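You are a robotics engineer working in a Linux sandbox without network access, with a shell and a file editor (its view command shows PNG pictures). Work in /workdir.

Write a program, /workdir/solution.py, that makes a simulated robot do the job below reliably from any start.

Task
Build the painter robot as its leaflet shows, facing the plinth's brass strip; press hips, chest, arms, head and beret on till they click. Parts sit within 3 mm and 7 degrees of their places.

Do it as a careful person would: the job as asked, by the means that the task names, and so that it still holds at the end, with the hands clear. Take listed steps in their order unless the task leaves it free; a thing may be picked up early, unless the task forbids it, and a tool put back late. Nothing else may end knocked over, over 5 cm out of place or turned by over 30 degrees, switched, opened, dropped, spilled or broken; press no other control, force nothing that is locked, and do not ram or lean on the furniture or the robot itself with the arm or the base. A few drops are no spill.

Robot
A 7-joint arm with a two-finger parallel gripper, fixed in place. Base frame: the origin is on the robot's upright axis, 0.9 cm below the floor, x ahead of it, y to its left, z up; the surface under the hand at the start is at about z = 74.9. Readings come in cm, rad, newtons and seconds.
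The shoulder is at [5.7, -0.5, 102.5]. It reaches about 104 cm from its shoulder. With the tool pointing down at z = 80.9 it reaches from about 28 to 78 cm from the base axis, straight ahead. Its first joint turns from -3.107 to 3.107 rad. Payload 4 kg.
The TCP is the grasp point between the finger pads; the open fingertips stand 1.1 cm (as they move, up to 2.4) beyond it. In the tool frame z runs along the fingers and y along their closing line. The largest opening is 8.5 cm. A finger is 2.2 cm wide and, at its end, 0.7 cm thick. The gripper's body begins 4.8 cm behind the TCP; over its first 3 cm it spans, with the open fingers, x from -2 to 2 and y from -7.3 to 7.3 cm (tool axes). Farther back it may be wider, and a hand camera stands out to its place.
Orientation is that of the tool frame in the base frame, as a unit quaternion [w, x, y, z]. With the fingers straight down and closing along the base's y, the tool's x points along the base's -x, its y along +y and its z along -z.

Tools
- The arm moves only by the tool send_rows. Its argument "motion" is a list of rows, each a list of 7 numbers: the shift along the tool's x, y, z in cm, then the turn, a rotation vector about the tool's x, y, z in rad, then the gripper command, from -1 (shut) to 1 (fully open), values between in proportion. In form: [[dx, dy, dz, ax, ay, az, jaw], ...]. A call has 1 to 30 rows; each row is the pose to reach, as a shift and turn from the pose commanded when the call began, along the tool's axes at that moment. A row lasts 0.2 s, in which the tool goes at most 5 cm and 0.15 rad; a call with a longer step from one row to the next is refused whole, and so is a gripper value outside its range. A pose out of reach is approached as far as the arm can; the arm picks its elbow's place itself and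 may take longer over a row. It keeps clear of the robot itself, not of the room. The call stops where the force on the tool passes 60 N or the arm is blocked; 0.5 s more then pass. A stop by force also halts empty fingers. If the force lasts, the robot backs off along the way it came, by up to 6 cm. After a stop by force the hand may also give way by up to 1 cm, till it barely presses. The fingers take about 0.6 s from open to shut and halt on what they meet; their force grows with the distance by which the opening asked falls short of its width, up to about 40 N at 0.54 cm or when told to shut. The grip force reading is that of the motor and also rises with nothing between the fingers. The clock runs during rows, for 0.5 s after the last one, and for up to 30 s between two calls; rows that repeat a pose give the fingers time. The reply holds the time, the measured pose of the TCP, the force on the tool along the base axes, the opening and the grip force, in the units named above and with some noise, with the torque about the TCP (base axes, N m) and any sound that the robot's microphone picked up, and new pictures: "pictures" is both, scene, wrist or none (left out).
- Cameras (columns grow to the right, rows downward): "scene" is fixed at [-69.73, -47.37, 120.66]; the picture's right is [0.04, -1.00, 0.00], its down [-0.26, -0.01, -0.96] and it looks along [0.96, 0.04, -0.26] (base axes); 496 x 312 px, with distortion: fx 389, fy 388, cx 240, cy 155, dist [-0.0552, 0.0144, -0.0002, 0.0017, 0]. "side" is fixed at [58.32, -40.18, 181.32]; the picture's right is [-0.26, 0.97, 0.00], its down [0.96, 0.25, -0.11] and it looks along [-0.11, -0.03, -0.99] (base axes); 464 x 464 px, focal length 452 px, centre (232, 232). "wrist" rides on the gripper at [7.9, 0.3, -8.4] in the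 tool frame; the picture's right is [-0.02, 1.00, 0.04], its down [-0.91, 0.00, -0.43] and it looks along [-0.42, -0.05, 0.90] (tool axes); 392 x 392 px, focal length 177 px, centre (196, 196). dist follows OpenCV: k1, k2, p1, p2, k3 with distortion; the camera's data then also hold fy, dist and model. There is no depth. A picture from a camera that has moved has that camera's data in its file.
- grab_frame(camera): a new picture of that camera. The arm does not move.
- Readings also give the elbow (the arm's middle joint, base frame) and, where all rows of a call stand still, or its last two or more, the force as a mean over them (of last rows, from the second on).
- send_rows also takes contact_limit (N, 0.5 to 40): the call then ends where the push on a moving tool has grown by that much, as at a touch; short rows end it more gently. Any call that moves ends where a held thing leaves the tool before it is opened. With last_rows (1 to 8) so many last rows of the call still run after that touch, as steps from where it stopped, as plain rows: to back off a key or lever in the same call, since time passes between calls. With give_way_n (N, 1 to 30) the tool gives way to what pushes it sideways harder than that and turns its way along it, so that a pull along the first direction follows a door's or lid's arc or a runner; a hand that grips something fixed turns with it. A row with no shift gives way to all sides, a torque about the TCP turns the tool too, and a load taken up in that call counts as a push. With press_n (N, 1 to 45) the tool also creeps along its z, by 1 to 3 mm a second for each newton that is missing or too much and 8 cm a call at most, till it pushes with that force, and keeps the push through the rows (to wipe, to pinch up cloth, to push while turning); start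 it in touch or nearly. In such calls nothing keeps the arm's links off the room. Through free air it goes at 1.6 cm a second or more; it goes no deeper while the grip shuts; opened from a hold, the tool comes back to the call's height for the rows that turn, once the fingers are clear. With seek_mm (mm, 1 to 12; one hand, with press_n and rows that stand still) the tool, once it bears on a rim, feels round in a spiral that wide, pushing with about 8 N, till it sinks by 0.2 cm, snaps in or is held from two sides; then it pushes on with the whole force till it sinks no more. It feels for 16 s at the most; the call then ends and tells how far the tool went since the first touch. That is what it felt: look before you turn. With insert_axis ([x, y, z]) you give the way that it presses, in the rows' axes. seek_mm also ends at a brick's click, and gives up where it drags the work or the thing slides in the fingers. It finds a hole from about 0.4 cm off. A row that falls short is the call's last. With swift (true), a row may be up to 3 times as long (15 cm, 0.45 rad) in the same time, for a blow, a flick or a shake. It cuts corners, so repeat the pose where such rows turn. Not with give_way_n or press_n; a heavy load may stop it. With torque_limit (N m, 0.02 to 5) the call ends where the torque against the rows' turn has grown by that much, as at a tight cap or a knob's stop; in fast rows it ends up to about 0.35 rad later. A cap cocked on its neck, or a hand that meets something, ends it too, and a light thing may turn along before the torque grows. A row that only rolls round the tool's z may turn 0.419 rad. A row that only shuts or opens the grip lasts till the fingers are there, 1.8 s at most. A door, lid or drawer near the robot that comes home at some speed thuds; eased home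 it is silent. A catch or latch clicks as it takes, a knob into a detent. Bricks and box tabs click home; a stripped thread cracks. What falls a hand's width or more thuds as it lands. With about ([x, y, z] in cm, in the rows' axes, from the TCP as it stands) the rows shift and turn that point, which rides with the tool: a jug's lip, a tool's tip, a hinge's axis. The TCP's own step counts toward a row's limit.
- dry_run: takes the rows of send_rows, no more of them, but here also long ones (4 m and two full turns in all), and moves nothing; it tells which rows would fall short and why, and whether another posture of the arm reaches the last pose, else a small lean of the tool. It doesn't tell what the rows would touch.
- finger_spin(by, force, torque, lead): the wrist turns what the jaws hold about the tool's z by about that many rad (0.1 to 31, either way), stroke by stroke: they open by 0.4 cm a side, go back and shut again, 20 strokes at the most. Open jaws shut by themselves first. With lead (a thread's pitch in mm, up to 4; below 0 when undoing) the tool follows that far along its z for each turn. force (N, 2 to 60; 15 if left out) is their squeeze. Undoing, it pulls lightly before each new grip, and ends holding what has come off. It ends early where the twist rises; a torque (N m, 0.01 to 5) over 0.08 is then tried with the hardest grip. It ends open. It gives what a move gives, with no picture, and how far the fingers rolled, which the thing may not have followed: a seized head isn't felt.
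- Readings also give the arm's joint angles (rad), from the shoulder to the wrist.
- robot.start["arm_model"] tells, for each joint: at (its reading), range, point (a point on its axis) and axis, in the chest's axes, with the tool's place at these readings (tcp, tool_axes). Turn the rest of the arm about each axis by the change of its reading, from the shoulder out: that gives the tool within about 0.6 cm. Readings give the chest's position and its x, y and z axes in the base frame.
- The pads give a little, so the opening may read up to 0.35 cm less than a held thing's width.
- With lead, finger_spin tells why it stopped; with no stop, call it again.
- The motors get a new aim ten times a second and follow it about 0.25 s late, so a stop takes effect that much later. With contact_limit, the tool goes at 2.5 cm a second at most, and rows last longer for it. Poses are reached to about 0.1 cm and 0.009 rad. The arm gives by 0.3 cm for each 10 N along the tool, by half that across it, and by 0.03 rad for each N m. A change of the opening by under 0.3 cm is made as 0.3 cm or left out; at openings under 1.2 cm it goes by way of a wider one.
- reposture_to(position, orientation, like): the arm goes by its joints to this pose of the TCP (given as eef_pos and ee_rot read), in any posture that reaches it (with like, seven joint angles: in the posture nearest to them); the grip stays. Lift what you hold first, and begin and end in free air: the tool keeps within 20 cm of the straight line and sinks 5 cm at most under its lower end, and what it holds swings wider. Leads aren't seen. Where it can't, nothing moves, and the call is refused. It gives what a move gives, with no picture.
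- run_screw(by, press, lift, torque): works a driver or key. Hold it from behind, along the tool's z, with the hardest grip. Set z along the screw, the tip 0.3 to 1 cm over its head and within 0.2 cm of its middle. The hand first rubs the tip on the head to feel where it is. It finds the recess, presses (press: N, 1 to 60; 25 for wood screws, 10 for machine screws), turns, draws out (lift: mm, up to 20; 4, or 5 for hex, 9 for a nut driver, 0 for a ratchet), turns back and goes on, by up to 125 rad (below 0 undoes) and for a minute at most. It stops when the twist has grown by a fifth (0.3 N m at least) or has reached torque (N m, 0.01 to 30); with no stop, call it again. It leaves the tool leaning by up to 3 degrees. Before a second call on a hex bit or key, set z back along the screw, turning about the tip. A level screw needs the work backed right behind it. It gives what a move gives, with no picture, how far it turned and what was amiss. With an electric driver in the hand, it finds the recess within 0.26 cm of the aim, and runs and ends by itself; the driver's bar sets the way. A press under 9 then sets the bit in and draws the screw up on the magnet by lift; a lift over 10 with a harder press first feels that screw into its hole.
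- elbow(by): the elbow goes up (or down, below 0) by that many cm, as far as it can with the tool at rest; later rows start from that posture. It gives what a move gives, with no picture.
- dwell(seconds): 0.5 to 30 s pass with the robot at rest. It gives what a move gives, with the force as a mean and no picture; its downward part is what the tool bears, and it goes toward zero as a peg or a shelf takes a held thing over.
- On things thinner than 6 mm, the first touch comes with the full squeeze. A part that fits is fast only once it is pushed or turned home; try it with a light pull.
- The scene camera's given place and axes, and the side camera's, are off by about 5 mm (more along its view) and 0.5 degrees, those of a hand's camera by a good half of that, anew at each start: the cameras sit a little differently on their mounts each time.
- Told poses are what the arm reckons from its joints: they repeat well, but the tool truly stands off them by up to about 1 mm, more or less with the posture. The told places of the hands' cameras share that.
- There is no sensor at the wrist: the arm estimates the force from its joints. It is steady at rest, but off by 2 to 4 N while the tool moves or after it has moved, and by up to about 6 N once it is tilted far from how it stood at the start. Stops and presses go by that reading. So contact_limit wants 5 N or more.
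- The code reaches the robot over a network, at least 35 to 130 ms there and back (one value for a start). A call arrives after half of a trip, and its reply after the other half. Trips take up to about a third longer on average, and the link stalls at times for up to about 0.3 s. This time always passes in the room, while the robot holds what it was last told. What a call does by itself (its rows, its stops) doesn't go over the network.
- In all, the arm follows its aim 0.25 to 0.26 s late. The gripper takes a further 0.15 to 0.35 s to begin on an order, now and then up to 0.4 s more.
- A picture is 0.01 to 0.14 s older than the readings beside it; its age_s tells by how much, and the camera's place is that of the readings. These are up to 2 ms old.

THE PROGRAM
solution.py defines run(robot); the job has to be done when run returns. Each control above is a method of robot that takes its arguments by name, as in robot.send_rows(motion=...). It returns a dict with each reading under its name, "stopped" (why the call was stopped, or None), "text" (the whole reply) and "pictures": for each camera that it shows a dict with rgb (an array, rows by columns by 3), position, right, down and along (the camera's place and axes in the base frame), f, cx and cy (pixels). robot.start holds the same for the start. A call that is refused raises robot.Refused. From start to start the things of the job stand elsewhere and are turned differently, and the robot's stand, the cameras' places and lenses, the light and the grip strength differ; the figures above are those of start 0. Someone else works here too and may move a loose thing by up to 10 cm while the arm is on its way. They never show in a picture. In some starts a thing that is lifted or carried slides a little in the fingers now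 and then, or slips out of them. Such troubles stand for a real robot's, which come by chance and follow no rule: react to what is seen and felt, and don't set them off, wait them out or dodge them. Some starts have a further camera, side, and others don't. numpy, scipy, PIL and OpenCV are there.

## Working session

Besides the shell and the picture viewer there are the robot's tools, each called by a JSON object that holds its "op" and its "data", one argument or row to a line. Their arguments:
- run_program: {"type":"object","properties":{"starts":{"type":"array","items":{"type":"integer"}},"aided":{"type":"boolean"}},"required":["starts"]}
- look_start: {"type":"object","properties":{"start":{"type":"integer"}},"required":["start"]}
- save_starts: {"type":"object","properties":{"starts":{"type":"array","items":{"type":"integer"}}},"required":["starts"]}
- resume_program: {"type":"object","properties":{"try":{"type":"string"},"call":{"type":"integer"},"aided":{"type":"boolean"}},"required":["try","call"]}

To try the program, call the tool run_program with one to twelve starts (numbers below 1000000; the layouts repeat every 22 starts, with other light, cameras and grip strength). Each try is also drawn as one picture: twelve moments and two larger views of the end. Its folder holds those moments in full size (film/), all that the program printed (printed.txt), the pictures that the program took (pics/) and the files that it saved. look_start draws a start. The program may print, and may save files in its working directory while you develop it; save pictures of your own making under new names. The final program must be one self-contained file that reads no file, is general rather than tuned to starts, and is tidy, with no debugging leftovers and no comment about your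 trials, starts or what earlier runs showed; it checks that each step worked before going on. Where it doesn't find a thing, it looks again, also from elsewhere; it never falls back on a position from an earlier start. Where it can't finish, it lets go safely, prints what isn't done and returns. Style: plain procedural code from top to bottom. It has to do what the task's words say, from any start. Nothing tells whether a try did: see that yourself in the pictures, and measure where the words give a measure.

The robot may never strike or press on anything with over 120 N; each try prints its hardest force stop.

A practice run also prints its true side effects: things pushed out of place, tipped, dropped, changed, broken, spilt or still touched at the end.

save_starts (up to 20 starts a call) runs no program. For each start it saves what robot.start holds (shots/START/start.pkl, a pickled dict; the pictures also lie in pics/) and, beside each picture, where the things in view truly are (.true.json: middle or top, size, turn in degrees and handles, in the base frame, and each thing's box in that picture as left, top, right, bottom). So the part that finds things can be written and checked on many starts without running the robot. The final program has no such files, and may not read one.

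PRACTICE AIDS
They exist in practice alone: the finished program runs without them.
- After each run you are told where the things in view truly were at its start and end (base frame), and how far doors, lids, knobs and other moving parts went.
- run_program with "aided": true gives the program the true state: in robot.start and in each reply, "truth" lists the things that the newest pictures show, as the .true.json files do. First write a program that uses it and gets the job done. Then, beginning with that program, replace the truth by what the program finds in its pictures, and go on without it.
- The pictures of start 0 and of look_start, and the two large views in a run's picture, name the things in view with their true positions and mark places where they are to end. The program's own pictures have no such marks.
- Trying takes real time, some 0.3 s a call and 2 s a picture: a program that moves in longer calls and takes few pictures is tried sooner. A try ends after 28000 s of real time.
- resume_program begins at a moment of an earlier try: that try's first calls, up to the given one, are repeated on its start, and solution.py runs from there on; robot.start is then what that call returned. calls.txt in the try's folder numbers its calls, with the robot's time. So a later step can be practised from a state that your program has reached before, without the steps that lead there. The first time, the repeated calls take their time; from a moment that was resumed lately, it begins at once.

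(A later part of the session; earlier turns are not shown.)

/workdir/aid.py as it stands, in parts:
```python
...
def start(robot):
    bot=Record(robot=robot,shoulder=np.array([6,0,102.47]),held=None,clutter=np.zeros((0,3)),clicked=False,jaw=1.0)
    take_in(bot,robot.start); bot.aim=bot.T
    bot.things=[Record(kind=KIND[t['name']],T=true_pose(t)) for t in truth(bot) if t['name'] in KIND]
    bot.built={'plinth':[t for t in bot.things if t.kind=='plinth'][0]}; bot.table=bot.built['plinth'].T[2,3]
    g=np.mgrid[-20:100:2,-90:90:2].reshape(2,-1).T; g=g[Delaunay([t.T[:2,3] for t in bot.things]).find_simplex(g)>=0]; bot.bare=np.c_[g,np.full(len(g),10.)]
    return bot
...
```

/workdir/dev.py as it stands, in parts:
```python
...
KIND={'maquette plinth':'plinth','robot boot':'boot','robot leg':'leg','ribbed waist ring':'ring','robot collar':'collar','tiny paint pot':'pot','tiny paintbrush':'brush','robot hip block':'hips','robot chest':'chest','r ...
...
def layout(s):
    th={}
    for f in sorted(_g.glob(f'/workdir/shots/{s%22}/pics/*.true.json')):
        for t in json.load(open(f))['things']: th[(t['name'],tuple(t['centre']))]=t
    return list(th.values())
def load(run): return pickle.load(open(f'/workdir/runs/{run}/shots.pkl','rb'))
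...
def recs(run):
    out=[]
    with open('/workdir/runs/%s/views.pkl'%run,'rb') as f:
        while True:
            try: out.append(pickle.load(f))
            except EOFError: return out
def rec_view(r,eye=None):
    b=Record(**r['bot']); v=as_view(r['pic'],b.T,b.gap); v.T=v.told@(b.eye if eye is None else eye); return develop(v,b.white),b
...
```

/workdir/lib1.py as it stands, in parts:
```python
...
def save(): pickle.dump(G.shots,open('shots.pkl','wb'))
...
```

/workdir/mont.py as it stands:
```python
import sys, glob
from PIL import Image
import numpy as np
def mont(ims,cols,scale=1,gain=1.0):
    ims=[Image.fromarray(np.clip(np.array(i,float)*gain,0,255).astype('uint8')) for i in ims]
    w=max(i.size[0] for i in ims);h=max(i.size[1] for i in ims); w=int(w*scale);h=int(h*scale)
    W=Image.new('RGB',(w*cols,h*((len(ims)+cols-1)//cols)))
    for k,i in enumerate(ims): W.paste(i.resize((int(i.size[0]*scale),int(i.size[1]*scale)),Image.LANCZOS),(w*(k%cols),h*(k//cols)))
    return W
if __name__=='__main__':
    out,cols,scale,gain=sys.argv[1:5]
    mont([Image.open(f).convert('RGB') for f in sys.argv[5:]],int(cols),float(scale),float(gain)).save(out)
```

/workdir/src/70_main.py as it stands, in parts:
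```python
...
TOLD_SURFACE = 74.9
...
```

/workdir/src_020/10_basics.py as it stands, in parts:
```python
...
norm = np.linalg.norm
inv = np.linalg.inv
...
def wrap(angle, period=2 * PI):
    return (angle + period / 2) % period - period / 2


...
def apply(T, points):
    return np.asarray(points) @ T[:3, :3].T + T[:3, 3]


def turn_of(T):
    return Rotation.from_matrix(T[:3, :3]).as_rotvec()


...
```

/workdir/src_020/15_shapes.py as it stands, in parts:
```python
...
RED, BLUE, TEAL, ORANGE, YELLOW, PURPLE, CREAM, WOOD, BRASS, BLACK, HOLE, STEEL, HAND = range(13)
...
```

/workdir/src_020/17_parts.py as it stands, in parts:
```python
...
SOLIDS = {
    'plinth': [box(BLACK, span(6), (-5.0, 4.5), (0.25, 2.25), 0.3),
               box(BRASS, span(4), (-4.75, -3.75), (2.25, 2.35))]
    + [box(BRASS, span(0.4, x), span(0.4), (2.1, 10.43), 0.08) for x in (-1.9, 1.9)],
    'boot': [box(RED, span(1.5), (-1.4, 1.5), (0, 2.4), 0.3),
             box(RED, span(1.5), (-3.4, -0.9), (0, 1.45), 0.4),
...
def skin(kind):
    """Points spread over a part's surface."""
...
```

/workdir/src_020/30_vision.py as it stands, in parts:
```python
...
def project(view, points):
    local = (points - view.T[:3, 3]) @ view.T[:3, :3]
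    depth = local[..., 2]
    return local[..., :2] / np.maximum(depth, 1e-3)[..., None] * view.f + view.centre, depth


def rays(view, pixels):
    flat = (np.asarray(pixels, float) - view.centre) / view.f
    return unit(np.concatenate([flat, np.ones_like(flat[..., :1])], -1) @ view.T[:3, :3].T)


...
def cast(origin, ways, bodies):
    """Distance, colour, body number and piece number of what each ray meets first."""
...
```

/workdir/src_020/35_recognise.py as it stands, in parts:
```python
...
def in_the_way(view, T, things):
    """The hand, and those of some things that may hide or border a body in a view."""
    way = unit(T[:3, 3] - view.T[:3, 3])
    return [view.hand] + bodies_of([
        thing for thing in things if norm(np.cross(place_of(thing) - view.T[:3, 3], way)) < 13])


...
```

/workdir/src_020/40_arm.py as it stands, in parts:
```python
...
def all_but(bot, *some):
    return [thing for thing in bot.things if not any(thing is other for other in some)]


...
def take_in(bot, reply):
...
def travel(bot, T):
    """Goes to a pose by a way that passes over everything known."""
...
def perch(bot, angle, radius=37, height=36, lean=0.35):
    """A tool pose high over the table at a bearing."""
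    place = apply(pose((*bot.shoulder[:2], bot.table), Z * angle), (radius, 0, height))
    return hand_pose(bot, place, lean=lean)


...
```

View /workdir/pics/m.png

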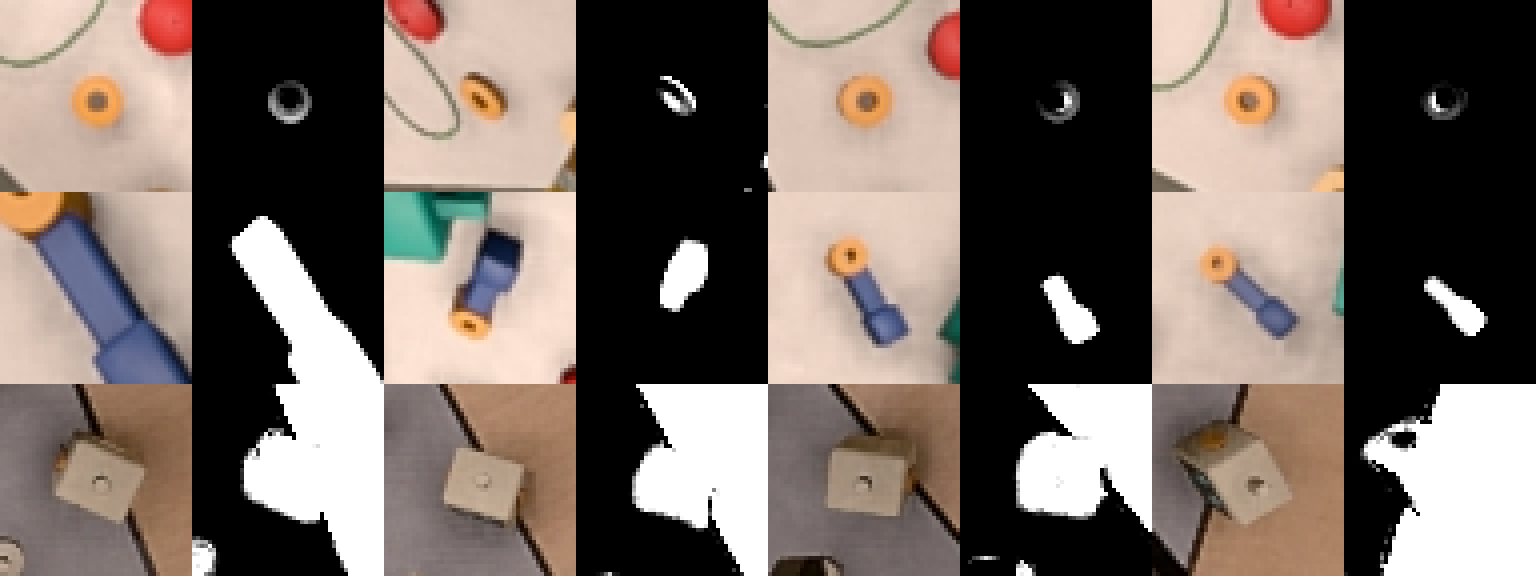

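```bash
cd /workdir && cat > tcol.py <<'E'
from dev import *
import glob,os
from multiprocessing import Pool
def one(run):
    R=recs(run)
    if len(R)<40: return None
    b=Record(**R[33]['bot']); out={}
    for r in R[:34]:
        v,_=rec_view(r|{'bot':r['bot']|{'white':b.white}},b.eye)
        for th in b.things:
            if th.quality<0.4 or th.kind=='plinth': continue
            px,d=project(v,apply(th.T,skin(th.kind)))
            if d.min()<2 or d.min()>55 or px.min()<0 or px.max()>390: continue
            g=np.stack(np.meshgrid(*np.linspace(px.min(0),px.max(0),12).T),-1).reshape(-1,2).round()
            ok=True; c0=None
            for o in ((0,0),(1,1),(-1,-1),(1,-1),(-1,1)):
                _,c,bd,_=cast(v.T[:3,3],rays(v,g+o),[(SOLIDS[th.kind],th.T)]+(in_the_way(v,th.T,all_but(b,th)) if c0 is None else []))
                if c0 is None: c0=c
                ok=ok&(bd==0)&(c==c0)
            for c,p in zip(c0[ok],g[ok].astype(int)): out.setdefault(int(c),[]).append(v.rgb[p[1],p[0]])
    return run,b.white,{k:np.array(x) for k,x in out.items()}
runs=[os.path.basename(os.path.dirname(f)) for f in sorted(glob.glob('runs/0[12]*/views.pkl')) if f[5:8] in('019','020','023')]
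with Pool(3) as p: res=[r for r in p.map(one,runs,1) if r]
pickle.dump(res,open('cols.pkl','wb'))
E
nproc; time OMP_NUM_THREADS=1 python tcol.py; cat > tcol2.py <<'E'
from dev import *
res=pickle.load(open('cols.pkl','rb'))
for run,w,o in sorted(res,key=lambda r:r[1].max()):
    s='%s %s '%(run[-2:],w.astype(int))
    for n,c in (('O',ORANGE),('C',CREAM),('R',RED),('B',BLUE),('T',TEAL),('P',PURPLE),('Y',YELLOW)):
        if c not in o: s+='|%s -'%n; continue
        h,sa,v=cv2.cvtColor((o[c]/w).astype('float32')[None],cv2.COLOR_RGB2HSV)[0].T
        s+='|%s %3d %2d-%2d %3d'%(n,np.median(wrap(h-120,360)+120),*(100*np.percentile(sa,[15,85])),100*np.median(v))
    print(s)
E
python tcol2.py
```

```text
2
42 [121 120 117] |O  34 80-94 128|C  37 16-35 124|R  -4 34-96 100|B 220 70-98  51|T 175 72-97  75|P -|Y  44 75-99 108
46 [123 121 101] |O  37 70-90 136|C  42 19-39 140|R  11 49-96  94|B 227 55-88  43|T 179 60-93  85|P -|Y -
59 [124 124 104] |O  33 64-83 117|C  35 13-22 121|R   9 49-98  87|B 226 62-89  43|T 187 65-88  77|P 277 67-96  42|Y  46 64-90 117
61 [127 113 104] |O  34 71-94 139|C  40 11-38 117|R   8  1-98  98|B 223 66-92  48|T 183 57-91  86|P 284 88-97  42|Y  51 74-94 130
20 [129 127 119] |O  36 73-91 127|C  41 15-32 135|R   0 74-92 110|B 222 62-88  61|T 183 70-97  81|P -|Y -
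38 [135 122 121] |O  40 79-99  96|C  46 18-35 114|R   9  2-99 102|B 224 65-95  49|T 181 71-98  84|P -|Y  52 76-99 102
51 [138 137 131] |O  37 72-94 113|C  47 15-25 117|R   7 79-98 105|B 221 62-92  63|T 182 73-96  77|P -|Y  47 57-84 102
55 [138 126 123] |O  35 74-93 123|C  54 14-28 130|R   3 74-94 115|B 223 57-88  55|T 178 66-95  81|P -|Y  49 71-99 106
65 [139 132 128] |O  35 73-92 138|C  50 19-34 125|R  10 34-98  82|B 221 59-90  46|T 177 57-97  85|P -|Y  49 73-92 106
22 [145 134 127] |O  33 80-98 133|C  49 13-31 124|R   7 37-97  84|B 222 66-97  47|T 175 71-99  80|P 278 91-99  49|Y  47 75-96 131
48 [148 143 127] |O  33 70-95 120|C  43 17-34 125|R   2 55-84  89|B 220 54-88  49|T 177 66-97  73|P -|Y  47 54-98  94
62 [148 139 138] |O  35 73-95 125|C  41 14-29 116|R   0 29-91 100|B 220 69-97  50|T 184 74-99  92|P 274 85-96  65|Y  45 72-97 140
49 [149 137 136] |O  34 68-87 117|C  40 12-24 106|R   5 77-97  85|B 222 63-93  38|T 177 54-86  69|P 282 80-92  39|Y  48 67-85 110
54 [152 152 142] |O  37 67-87  92|C  52 11-27 121|R   9 39-93  75|B 219 53-89  37|T 174 56-88  73|P 277 67-89  36|Y  47 58-80 109
52 [152 144 130] |O  33 65-81 115|C  35 12-22 126|R   3 68-89 102|B 222 53-84  49|T 180 56-85  76|P -|Y  44 62-84 114
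58 [154 140 136] |O  34 68-88  89|C  39 14-30 106|R   6 45-88  79|B 222 56-91  37|T 177 58-89  79|P -|Y  43 59-87  92
33 [158 143 114] |O  35 68-94 109|C  38 10-36 122|R  12 58-98  86|B 225 61-88  42|T 183 64-89  69|P -|Y  51 77-91  96
63 [158 150 138] |O  37 75-97 132|C  44 15-33 124|R   1 18-91  94|B 220 63-94  44|T 175 70-97  76|P 278 89-98  48|Y  46 76-92 139
77 [161 162 162] |O  34 61-81  94|C  42 14-25 111|R   1 64-84  90|B 222 52-83  48|T 184 60-86  70|P -|Y  47 58-86  96
13 [168 147 139] |O  36 72-91 138|C  40 13-22 103|R   3 69-91 112|B 222 61-90  51|T 181 64-95  79|P 280 71-97  55|Y  47 70-98 138
56 [168 150 134] |O  34 69-93 103|C  43 13-28 114|R   0  2-92 102|B 219 63-97  38|T 177 61-98  79|P 279 89-96  47|Y  47 80-95 107
60 [175 164 151] |O  34 73-97 108|C  41 17-25 117|R   3  1-92 102|B 218 63-97  42|T 174 66-97  79|P -|Y  47 84-99  96
50 [198 151 131] |O  40 65-97 124|C  53 15-38 120|R  11  1-97  98|B 226 58-87  54|T 184 63-97  76|P -|Y  50 65-98  98
45 [205 194 192] |O  36 63-92 104|C  42 14-20  97|R   3 69-92  86|B 221 57-87  45|T 178 56-87  68|P -|Y -
53 [224 199 183] |O  36 51-87  52|C  49 15-26  99|R   4 63-86  81|B 219 49-79  36|T 172 55-89  72|P 284 68-88  38|Y  50 52-84 110
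real	0m17.337s
user	0m28.469s
sys	0m3.257s
```

```bash
cd /workdir && grep -h "  found" runs/0{19,20,23}_start*/log.txt | awk '{k=$2; q=substr($3,2); a[k]=a[k]" "q} END{for(k in a) print k, a[k]}' | python -c "
import sys,numpy as np
for l in sys.stdin:
    p=l.split(); q=np.sort(np.array(p[1:],float)); print(p[0],len(q),q[:6],np.median(q))"
```

```text
chest 72 [0.25 0.51 0.55 0.58 0.63 0.66] 0.79
leg 54 [0.69 0.69 0.7  0.71 0.71 0.72] 0.8
palm 27 [0.39 0.65 0.67 0.67 0.68 0.69] 0.73
fist 47 [0.67 0.71 0.71 0.73 0.73 0.73] 0.78
ring 27 [0.69 0.7  0.76 0.76 0.76 0.76] 0.84
pot 17 [0.35 0.37 0.37 0.37 0.4  0.4 ] 0.43
hips 49 [0.68 0.69 0.7  0.7  0.71 0.73] 0.81
brush 18 [0.4  0.45 0.45 0.48 0.49 0.5 ] 0.55
boot 62 [0.68 0.69 0.69 0.7  0.72 0.72] 0.8
head 18 [0.52 0.61 0.66 0.66 0.66 0.67] 0.695
beret 29 [0.44 0.81 0.82 0.82 0.82 0.83] 0.86
collar 46 [0.22 0.69 0.75 0.78 0.79 0.8 ] 0.85
```

```bash
cd /workdir && sed -n '/def find_edges/,/^def edge_slopes/p' src/30_vision.py; cat tmap.py tdet.py | head -60
```

```text
def find_edges(view, line, window):
    """For each outline point: how far out its edge truly lies (pixels), and how clear it is."""
    offsets = np.arange(-window - 2.5, window + 2.6, 0.5)
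    grid = line.pixels[:, None] + line.normals[:, None] * offsets[:, None]
    shade = sample(view.shade, grid)
    like = np.zeros(grid.shape[:2], np.float32)
    for colour in np.unique(line.inner):
        rows = line.inner == colour
        like[rows] = sample(view.like[colour], grid[rows]) / 255
    at = np.arange(5, len(offsets) - 5)
    inside = (like[:, at - 2] + like[:, at - 3] + like[:, at - 5]) / 3
    outside = (like[:, at + 2] + like[:, at + 3] + like[:, at + 5]) / 3
    jump = shade[:, at + 3] - shade[:, at - 3]
    slope = norm(shade[:, at + 1] - shade[:, at - 1], axis=2)
    sharp = np.minimum(slope, 0.8 * norm(jump, axis=2))
    fits = inside * (1.15 - outside)
    dark = np.isin(line.inner, (HOLE, BLACK)) & (line.outer != HAND)
    fits[line.inner == HOLE] = 0.8
    fits[dark] *= jump[dark].sum(2) > 0
    merit = fits * sharp / (sharp + 0.12) * np.exp(-0.5 * (offsets[at] / (1.1 * window)) ** 2)
    best = merit.argmax(1)
    rows = np.arange(len(best))
    along = np.einsum('nmc,nc->nm', np.diff(shade, axis=1), unit(jump[rows, best]))
    middles = offsets[:-1] + 0.25
    found = offsets[at][best]
    for _ in range(3):
        weight = np.maximum(along, 0) * np.clip(1.75 - abs(middles - found[:, None]), 0, 0.5)
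        found = (weight @ middles + 1e-9 * found) / (weight.sum(1) + 1e-9)
    clear = fits[rows, best] * sharp[rows, best] / (sharp[rows, best] + 0.06)
    return found, np.clip((clear - 0.06) / 0.4, 0, 1)


def edge_slopes(view, world, normals):
from dev import *
ims=[]
for s in map(int,sys.argv[1:]):
    S,vs,th,tz=survey_of(s)
    w0=np.median([np.median(c['rgb'][:220].reshape(-1,3),0) for c in S if c['tag'][0]=='pl'],0)
    w=table_white(vs[:9])
    for v in vs: develop(v,w)
    for known in (0,1):
        bot=Record(table=tz,things=[Record(kind=KIND[t['name']],T=true_pose(t)) for t in th if t['name'] in KIND and (KIND[t['name']]=='plinth' or known and KIND[t['name']] not in('pot','brush'))])
        bot.built={'plinth':[t for t in bot.things if t.kind=='plinth'][0]}; t0=time.time(); map_table(bot,vs)
        a=np.clip(KEEP['shade']*160,0,255); a[KEEP['grey']]=(170,200,170); h=KEEP['height']
        a[h>0]=cv2.applyColorMap((h*8).astype('uint8'),cv2.COLORMAP_JET)[h>0][:,::-1]
        a[bot.yard^ndimage.binary_erosion(bot.yard)]=255
        for l in bot.leads: i,j=cell_of(l); a[i-1:i+1,j-1:j+1]=(255,0,255)
        for t in th: i,j=cell_of(np.array(t['centre'])); a[i,j]=0
        if known: ims.append(a[::-1,::-1][:160])
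    print(s,w0,w,len(bot.clutter),len(bot.leads),round(time.time()-t0,1),[t['name'] for t in th if not bot.yard[cell_of(np.array(t['centre']))]])
    for t in th:
        if t['name']=='leaflet' and norm(np.array(t['centre'][:2]))<110:
            T=pose(t['centre'],Z*np.radians(t['yaw'])); print(t)
            for x in (-19,0,19): print([int(h[cell_of(apply(T,(x,y,0)))]) for y in range(-14,15,2)])
mont(ims,4,2).save('pics/a.png')
from dev import *
for s in map(int,sys.argv[1:]):
    S,vs,th,tz=survey_of(s)
    w=table_white(vs[:9])
    for v in vs: develop(v,w)
    t0=time.time()
    pl=recognise(vs[:9],['plinth'],np.array([6,0,74.9]),95,[])
    print(s,'%.0fs'%(time.time()-t0),compare(pl,[t for t in th if 'plinth' in t['name']])); t0=time.time()
    p=measure(best_views(vs,place_of(pl[0]),6),'plinth',pl[0].T,np.array([1,1,1,.002,.002,.3]),[]); print('  z',p.T[2,3]-tz,p.quality)
    bot=Record(table=p.T[2,3],things=[p],built={'plinth':p}); map_table(bot,vs)
    found=recognise(vs,list(SOLIDS)[1:],p.T[:3,3],70,[p],bot.yard)
    print('  %.0fs'%(time.time()-t0),compare(found+[p],th),flush=True)
```

```bash
cd /workdir && cp -r src src_023 && cat > t.py <<'E'
from dev import *
from PIL import Image
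def backdrop(v,th):
    soft=cv2.GaussianBlur(v.shade,(0,0),1.2)
    rough=cv2.morphologyEx(np.log(soft+0.1),cv2.MORPH_GRADIENT,np.ones((3,3))).max(2)
    smooth=ndimage.binary_opening(rough<th,iterations=1)
    seeds=ndimage.binary_erosion(smooth,iterations=6); seeds[25:-25,25:-25]=0
    return ndimage.binary_dilation(ndimage.binary_propagation(seeds,mask=smooth),iterations=2),rough
rows=[]
for run,idx in (('023_start49',(1,2,14,15)),('023_start61',(2,14,50,150)),('019_start42',(2,14,50,130))):
    R=recs(run); b=Record(**R[30]['bot']); ims=[]
    for i in idx:
        v=rec_view(R[i]|{'bot':R[i]['bot']|{'white':b.white}},b.eye)[0]
        t0=time.time(); m,r=backdrop(v,0.05); print(run,i,np.percentile(r,[20,40]).round(3)*100,round(time.time()-t0,3))
        im=v.rgb.copy(); c=v.like[CREAM]>128; im[c&m]=(0,120,0); im[c&~m]=(255,0,255); ims.append(im)
    rows.append(np.hstack(ims))
Image.fromarray(np.vstack(rows)).save('pics/m.png')
E
OMP_NUM_THREADS=1 python t.py
```

```text
023_start49 1 [1.6 3.4] 0.016
023_start49 2 [1.6 3.4] 0.015
023_start49 14 [1.5 3.1] 0.014
023_start49 15 [1.6 2.9] 0.014
023_start61 2 [2.3 3.9] 0.015
023_start61 14 [1.8 3.1] 0.016
023_start61 50 [0.8 1.5] 0.014
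023_start61 150 [1.7 3.7] 0.014
019_start42 2 [1.4 3. ] 0.014
019_start42 14 [1.3 3. ] 0.014
019_start42 50 [0.9 1.6] 0.013
019_start42 130 [0.8 1.2] 0.013
```

View /workdir/pics/m.png

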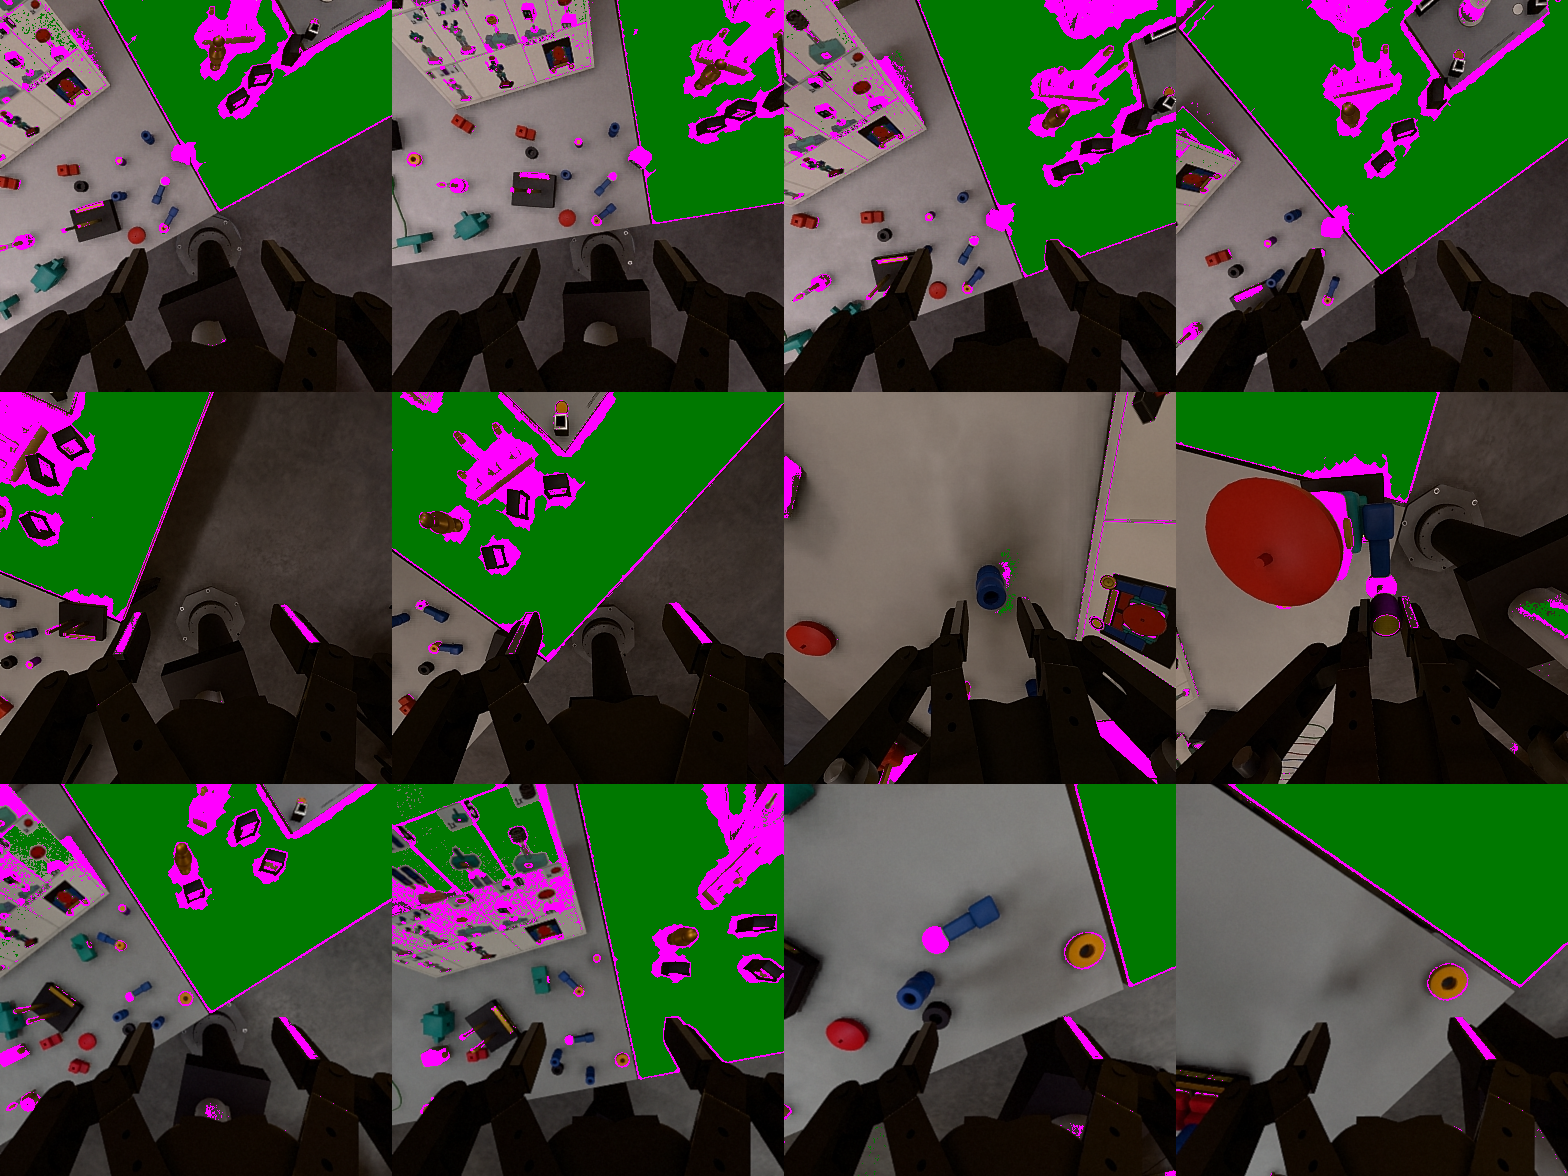

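```bash
cd /workdir && cat mk.py ed.py && cat > x2.py <<'E'

def run(robot):
    bot = Record(robot=robot, shoulder=np.add(robot.start['chest position'], (6, 0, 0)), table=TOLD_SURFACE, held=None, jaw=1.0, clicked=False, things=[], clutter=np.zeros((0,3)))
    take_in(bot, robot.start); bot.aim=bot.T
    f=open('dry.txt','w')
    print(list(robot.start['pictures']), [p['position'] for p in robot.start['pictures'].values()], file=f)
    for radius,height,lean in ((46,33,0.2),(58,33,0.25),(35,3,0),(50,3,0),(70,3,0)):
      travel(bot, perch(bot,0,46,33,0.2))
      for sgn in (1,-1):
        steps=[inv(bot.aim)@perch(bot,a,radius,height,lean) for a in sgn*np.arange(30)*0.1]
        rows=[[*map(float,S[:3,3]),*map(float,turn_of(S)),1.0] for S in steps]
        try: print(radius,height,sgn,robot.dry_run(motion=rows)['text'][:500].replace('\n',' '),file=f,flush=True)
        except Exception as e: print(radius,sgn,e,file=f,flush=True)
E
python mk.py dev x2.py; python - <<'E'
from dev import *
for s in range(22):
    th=[t for t in layout(s) if t['name'] in KIND]; P=np.array([t['centre'] for t in th])-(6,0,0); a=np.arctan2(P[:,1],P[:,0]); r=norm(P[:,:2],axis=1)
    st=pickle.load(open(f'shots/{s}/start.pkl','rb')); e=np.array(st['eef_pos'])-(6,0,0); k=[i for i,t in enumerate(th) if 'plinth' in t['name']][0]
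    print(s,'bear %.2f..%.2f plinth %.2f r%.0f hand %.2f r %.0f..%.0f'%(a.min(),a.max(),a[k],r[k],np.arctan2(e[1],e[0]),r.min(),r.max()),np.round(st['pictures']['scene']['position']),'side' in st['pictures'], st['joint angles'][1])
E
```

```text
import glob,re,sys
src=''.join(open(f).read().rstrip('\n')+'\n\n' for f in sorted(glob.glob('/workdir/src/*.py')))
src=re.sub(r'\n{4,}','\n\n\n',src).rstrip('\n')+'\n'
if sys.argv[1]=='final':
    src=''.join(l for l in src.splitlines(True) if not l.strip().startswith(('LOG(','old = ')))
else:
    src+=open('/workdir/hooks.py').read()
    if len(sys.argv)>2: src+=open(sys.argv[2]).read()
open('/workdir/solution.py','w').write(src); print(len(src.splitlines()),'lines')
def sub(p,a,b):
    p='/workdir/src/'+p; s=open(p).read(); assert a in s,(p,a); open(p,'w').write(s.replace(a,b))
def cut(p,a,b,new):
    p='/workdir/src/'+p; s=open(p).read(); i=s.index(a); j=s.index(b,i) if b else len(s); open(p,'w').write(s[:i]+new+s[j:])
2034 lines
0 bear -1.22..-0.17 plinth -0.75 r60 hand -0.68 r 45..79 [-70. -47. 121.] True 0.464
1 bear -0.91..0.32 plinth -0.42 r59 hand 0.22 r 32..69 [ 83.  61. 123.] True 0.405
2 bear -1.07..0.15 plinth -0.46 r59 hand -0.62 r 36..69 [ -3. -83. 107.] True 0.253
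3 bear -0.03..1.23 plinth 0.39 r52 hand -0.47 r 37..72 [ 70. -63. 109.] True 0.344
4 bear -1.01..-0.04 plinth -0.51 r49 hand -0.50 r 38..73 [-28. -17. 123.] True 0.429
5 bear -1.83..-0.53 plinth -1.20 r47 hand -1.16 r 36..75 [ 76.  30. 108.] True 0.314
6 bear -1.63..-0.58 plinth -1.18 r55 hand -0.94 r 42..77 [-42.  -7. 114.] True 0.264
7 bear -1.69..-0.60 plinth -1.12 r65 hand -1.36 r 38..79 [125.  19. 116.] True 0.335
8 bear -1.04..0.04 plinth -0.39 r49 hand -0.28 r 31..75 [ 75.  63. 120.] True 0.506
9 bear -0.91..0.17 plinth -0.42 r61 hand -0.94 r 36..68 [ 58.  70. 111.] True 0.492
10 bear -1.59..-0.74 plinth -1.21 r65 hand -1.67 r 43..80 [-77.  14. 122.] True 0.323
11 bear -0.97..-0.20 plinth -0.58 r72 hand -0.82 r 44..78 [-13. -50. 119.] True 0.255
12 bear -1.74..-0.94 plinth -1.40 r61 hand -2.20 r 44..80 [ 69.  13. 117.] True 0.25
13 bear -0.24..0.94 plinth 0.47 r45 hand 0.40 r 30..72 [ 16. -52. 106.] True 0.319
14 bear -1.07..0.10 plinth -0.68 r54 hand 0.01 r 30..69 [-33. -44. 108.] True 0.574
15 bear -1.00..0.21 plinth -0.12 r49 hand -0.95 r 35..84 [ 58.  72. 124.] True 0.272
16 bear -1.04..0.23 plinth -0.07 r69 hand -1.19 r 27..69 [-18. -73. 109.] True 0.229
17 bear -0.98..0.02 plinth -0.98 r43 hand -1.35 r 43..74 [-35. -32. 114.] True 0.358
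18 bear -1.26..-0.06 plinth -0.54 r47 hand -0.71 r 31..75 [ 95.  40. 118.] True 0.236
19 bear -1.03..-0.21 plinth -0.59 r68 hand -0.83 r 45..83 [ 65.  50. 113.] True 0.286
20 bear -1.17..0.08 plinth -0.43 r54 hand -0.98 r 31..65 [-38. -29. 120.] True 0.365
21 bear -1.52..-0.59 plinth -1.10 r62 hand -0.93 r 39..88 [-41. -41. 113.] True 0.267
```

{"op": "run_program", "data": {
  "starts": [47,49],
  "aided": true
}}

```text
start 47: the program ran to its end; ended at 9 s after 15 calls; force stops 0; side effects: none; picture: runs/024_start47/film.png
truly, at the start (base frame, cm): maquette plinth middle [60.5, 12.2, 78.7], turned -21.0 degrees; robot boot middle [64.7, 0.2, 74.7], turned -129.0 degrees; robot leg middle [46.7, 20.1, 75.8], turned -46.0 degrees; robot boot middle [75.1, 5.4, 74.7], turned 79.0 degrees; robot leg middle [52.4, -5.0, 75.8], turned 17.0 degrees; ribbed waist ring middle [26.4, 31.1, 74.3], turned 69.0 degrees; robot collar middle [62.2, -6.2, 74.0], turned -137.0 degrees; tiny paint pot middle [47.2, 40.2, 74.7], turned 60.0 degrees; tiny paintbrush middle [39.3, 21.2, 77.7], turned -111.0 degrees; robot hip block middle [55.5, 42.4, 75.3], turned -11.0 degrees; robot chest middle [66.6, 22.9, 75.6], turned 129.0 degrees; robot arm with a fist middle [47.9, 1.3, 74.5], turned -13.0 degrees; robot arm with a flat hand middle [70.2, -9.6, 74.5], turned 109.0 degrees; robot head middle [76.2, 15.7, 75.9], turned 110.0 degrees; robot beret middle [84.4, -2.0, 74.6], turned 44.0 degrees; brush stand middle [39.3, 21.2, 74.5], turned 131.0 degrees
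truly, at the end (base frame, cm): maquette plinth middle [60.5, 12.2, 78.7], turned -21.0 degrees; robot boot middle [64.7, 0.2, 74.7], turned -129.0 degrees; robot leg middle [46.7, 20.1, 75.8], turned -46.0 degrees; robot boot middle [75.1, 5.4, 74.7], turned 79.0 degrees; robot leg middle [52.4, -5.0, 75.8], turned 17.0 degrees; ribbed waist ring middle [26.4, 31.1, 74.3], turned 69.0 degrees; robot collar middle [62.2, -6.2, 74.0], turned -137.0 degrees; tiny paint pot middle [47.2, 40.2, 74.7], turned 60.0 degrees; tiny paintbrush middle [39.3, 21.2, 77.7], turned -111.0 degrees; robot hip block middle [55.5, 42.4, 75.3], turned -11.0 degrees; robot chest middle [66.6, 22.9, 75.6], turned 129.0 degrees; robot arm with a fist middle [47.9, 1.3, 74.5], turned -13.0 degrees; robot arm with a flat hand middle [70.2, -9.6, 74.5], turned 109.0 degrees; robot head middle [76.2, 15.7, 75.9], turned 110.0 degrees; robot beret middle [84.4, -2.0, 74.6], turned 44.0 degrees; brush stand middle [39.3, 21.2, 74.5], turned 131.0 degrees

start 49: the program ran to its end; ended at 10 s after 15 calls; force stops 0; side effects: none; picture: runs/024_start49/film.png
truly, at the start (base frame, cm): maquette plinth middle [22.8, -43.5, 78.5], turned -7.0 degrees; robot boot middle [24.3, -59.8, 74.5], turned -105.0 degrees; robot leg middle [-0.4, -59.0, 75.6], turned -142.0 degrees; robot boot middle [42.2, -63.3, 74.5], turned -126.0 degrees; robot leg middle [13.2, -47.2, 75.6], turned 76.0 degrees; ribbed waist ring middle [23.1, -54.3, 74.1], turned 65.0 degrees; robot collar middle [57.5, -54.1, 73.8], turned 148.0 degrees; tiny paint pot middle [9.5, -56.2, 74.5], turned -86.0 degrees; tiny paintbrush middle [44.5, -45.8, 77.5], turned 125.0 degrees; robot hip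 block middle [57.2, -29.7, 75.1], turned -173.0 degrees; robot chest middle [41.2, -35.1, 75.4], turned 31.0 degrees; robot arm with a fist middle [3.2, -35.7, 74.3], turned 128.0 degrees; robot arm with a flat hand middle [2.2, -44.5, 74.3], turned -45.0 degrees; robot head middle [-7.4, -51.0, 75.7], turned 141.0 degrees; robot beret middle [13.8, -35.0, 74.4], turned -180.0 degrees; brush stand middle [44.5, -45.8, 74.3], turned 38.0 degrees
truly, at the end (base frame, cm): maquette plinth middle [22.8, -43.5, 78.5], turned -7.0 degrees; robot boot middle [24.3, -59.8, 74.5], turned -105.0 degrees; robot leg middle [-0.4, -59.0, 75.6], turned -142.0 degrees; robot boot middle [42.2, -63.3, 74.5], turned -126.0 degrees; robot leg middle [13.2, -47.2, 75.6], turned 76.0 degrees; ribbed waist ring middle [23.1, -54.3, 74.1], turned 65.0 degrees; robot collar middle [57.5, -54.1, 73.8], turned 148.0 degrees; tiny paint pot middle [9.5, -56.2, 74.5], turned -86.0 degrees; tiny paintbrush middle [44.5, -45.8, 77.5], turned 125.0 degrees; robot hip block middle [57.2, -29.7, 75.1], turned -173.0 degrees; robot chest middle [41.2, -35.1, 75.4], turned 31.0 degrees; robot arm with a fist middle [3.2, -35.7, 74.3], turned 128.0 degrees; robot arm with a flat hand middle [2.2, -44.5, 74.3], turned -45.0 degrees; robot head middle [-7.4, -51.0, 75.7], turned 141.0 degrees; robot beret middle [13.8, -35.0, 74.4], turned -180.0 degrees
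```

```bash
cd /workdir && cut -c1-330 runs/024_start47/dry.txt; cut -c1-220 runs/024_start49/dry.txt
```

```text
['scene', 'wrist', 'side'] [array([  93.98, -101.6 ,  110.85]), array([ 38.15,  28.47, 108.44]), array([ 49.34,  -9.35, 176.36])]
46 33 1 would fall short: row 29, 30 (row 29: the arm would meet the robot's body; short by 3.4 cm and 0.07 rad; another posture of the arm reaches the last pose)
46 33 -1 every row is in reach
58 33 1 would fall short: row 26, 27, 28, 29, 30 (row 26: the arm would meet the robot's body; short by 0.6 cm and 0.017 rad; another posture of the arm reaches the last pose)
58 33 -1 every row is in reach
35 3 1 would fall short: row 28, 29, 30 (row 28: the arm would meet the robot's body; short by 1.0 cm and 0.035 rad; another posture of the arm reaches the last pose)
35 3 -1 every row is in reach
50 3 1 would fall short: row 27, 28, 29, 30 (row 27: the arm would meet the robot's body; short by 3.7 cm and 0.07 rad; another posture of the arm reaches the last pose)
50 3 -1 every row is in reach
70 3 1 would fall short: row 23, 24, 25, 26, 27, 28, 29, 30 (row 23: the arm would meet the robot's body; short by 6.9 cm and 0.105 rad; another posture of the arm reaches the last pose)
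70 3 -1 every row is in reach
['scene', 'wrist', 'side'] [array([-53.62,  -3.89, 108.59]), array([ 30.78, -37.87, 107.07]), array([ -4.44, -30.15, 174.98])]
46 33 1 would fall short: row 29, 30 (row 29: the arm would meet the robot's body; short by 3.4 cm and 0.07 rad; another posture of the arm reaches the last pose)
46 33 -1 every row is in reach
58 33 1 would fall short: row 27, 28, 29, 30 (row 27: the arm would meet the robot's body; short by 6.0 cm and 0.105 rad; another posture of the arm reaches the last pose)
58 33 -1 every row is in reach
35 3 1 would fall short: row 28, 29, 30 (row 28: the arm would meet the robot's body; short by 1.2 cm and 0.035 rad; another posture of the arm reaches the last pose)
35 3 -1 every row is in reach
50 3 1 would fall short: row 27, 28, 29, 30 (row 27: the arm would meet the robot's body; short by 3.7 cm and 0.07 rad; another posture of the arm reaches the last pose)
50 3 -1 every row is in reach
70 3 1 would fall short: row 23, 24, 25, 26, 27, 28, 29, 30 (row 23: the arm would meet the robot's body; short by 5.8 cm and 0.087 rad; another posture of the arm reaches the last pose)
70 3 -1 every row is in reach
```

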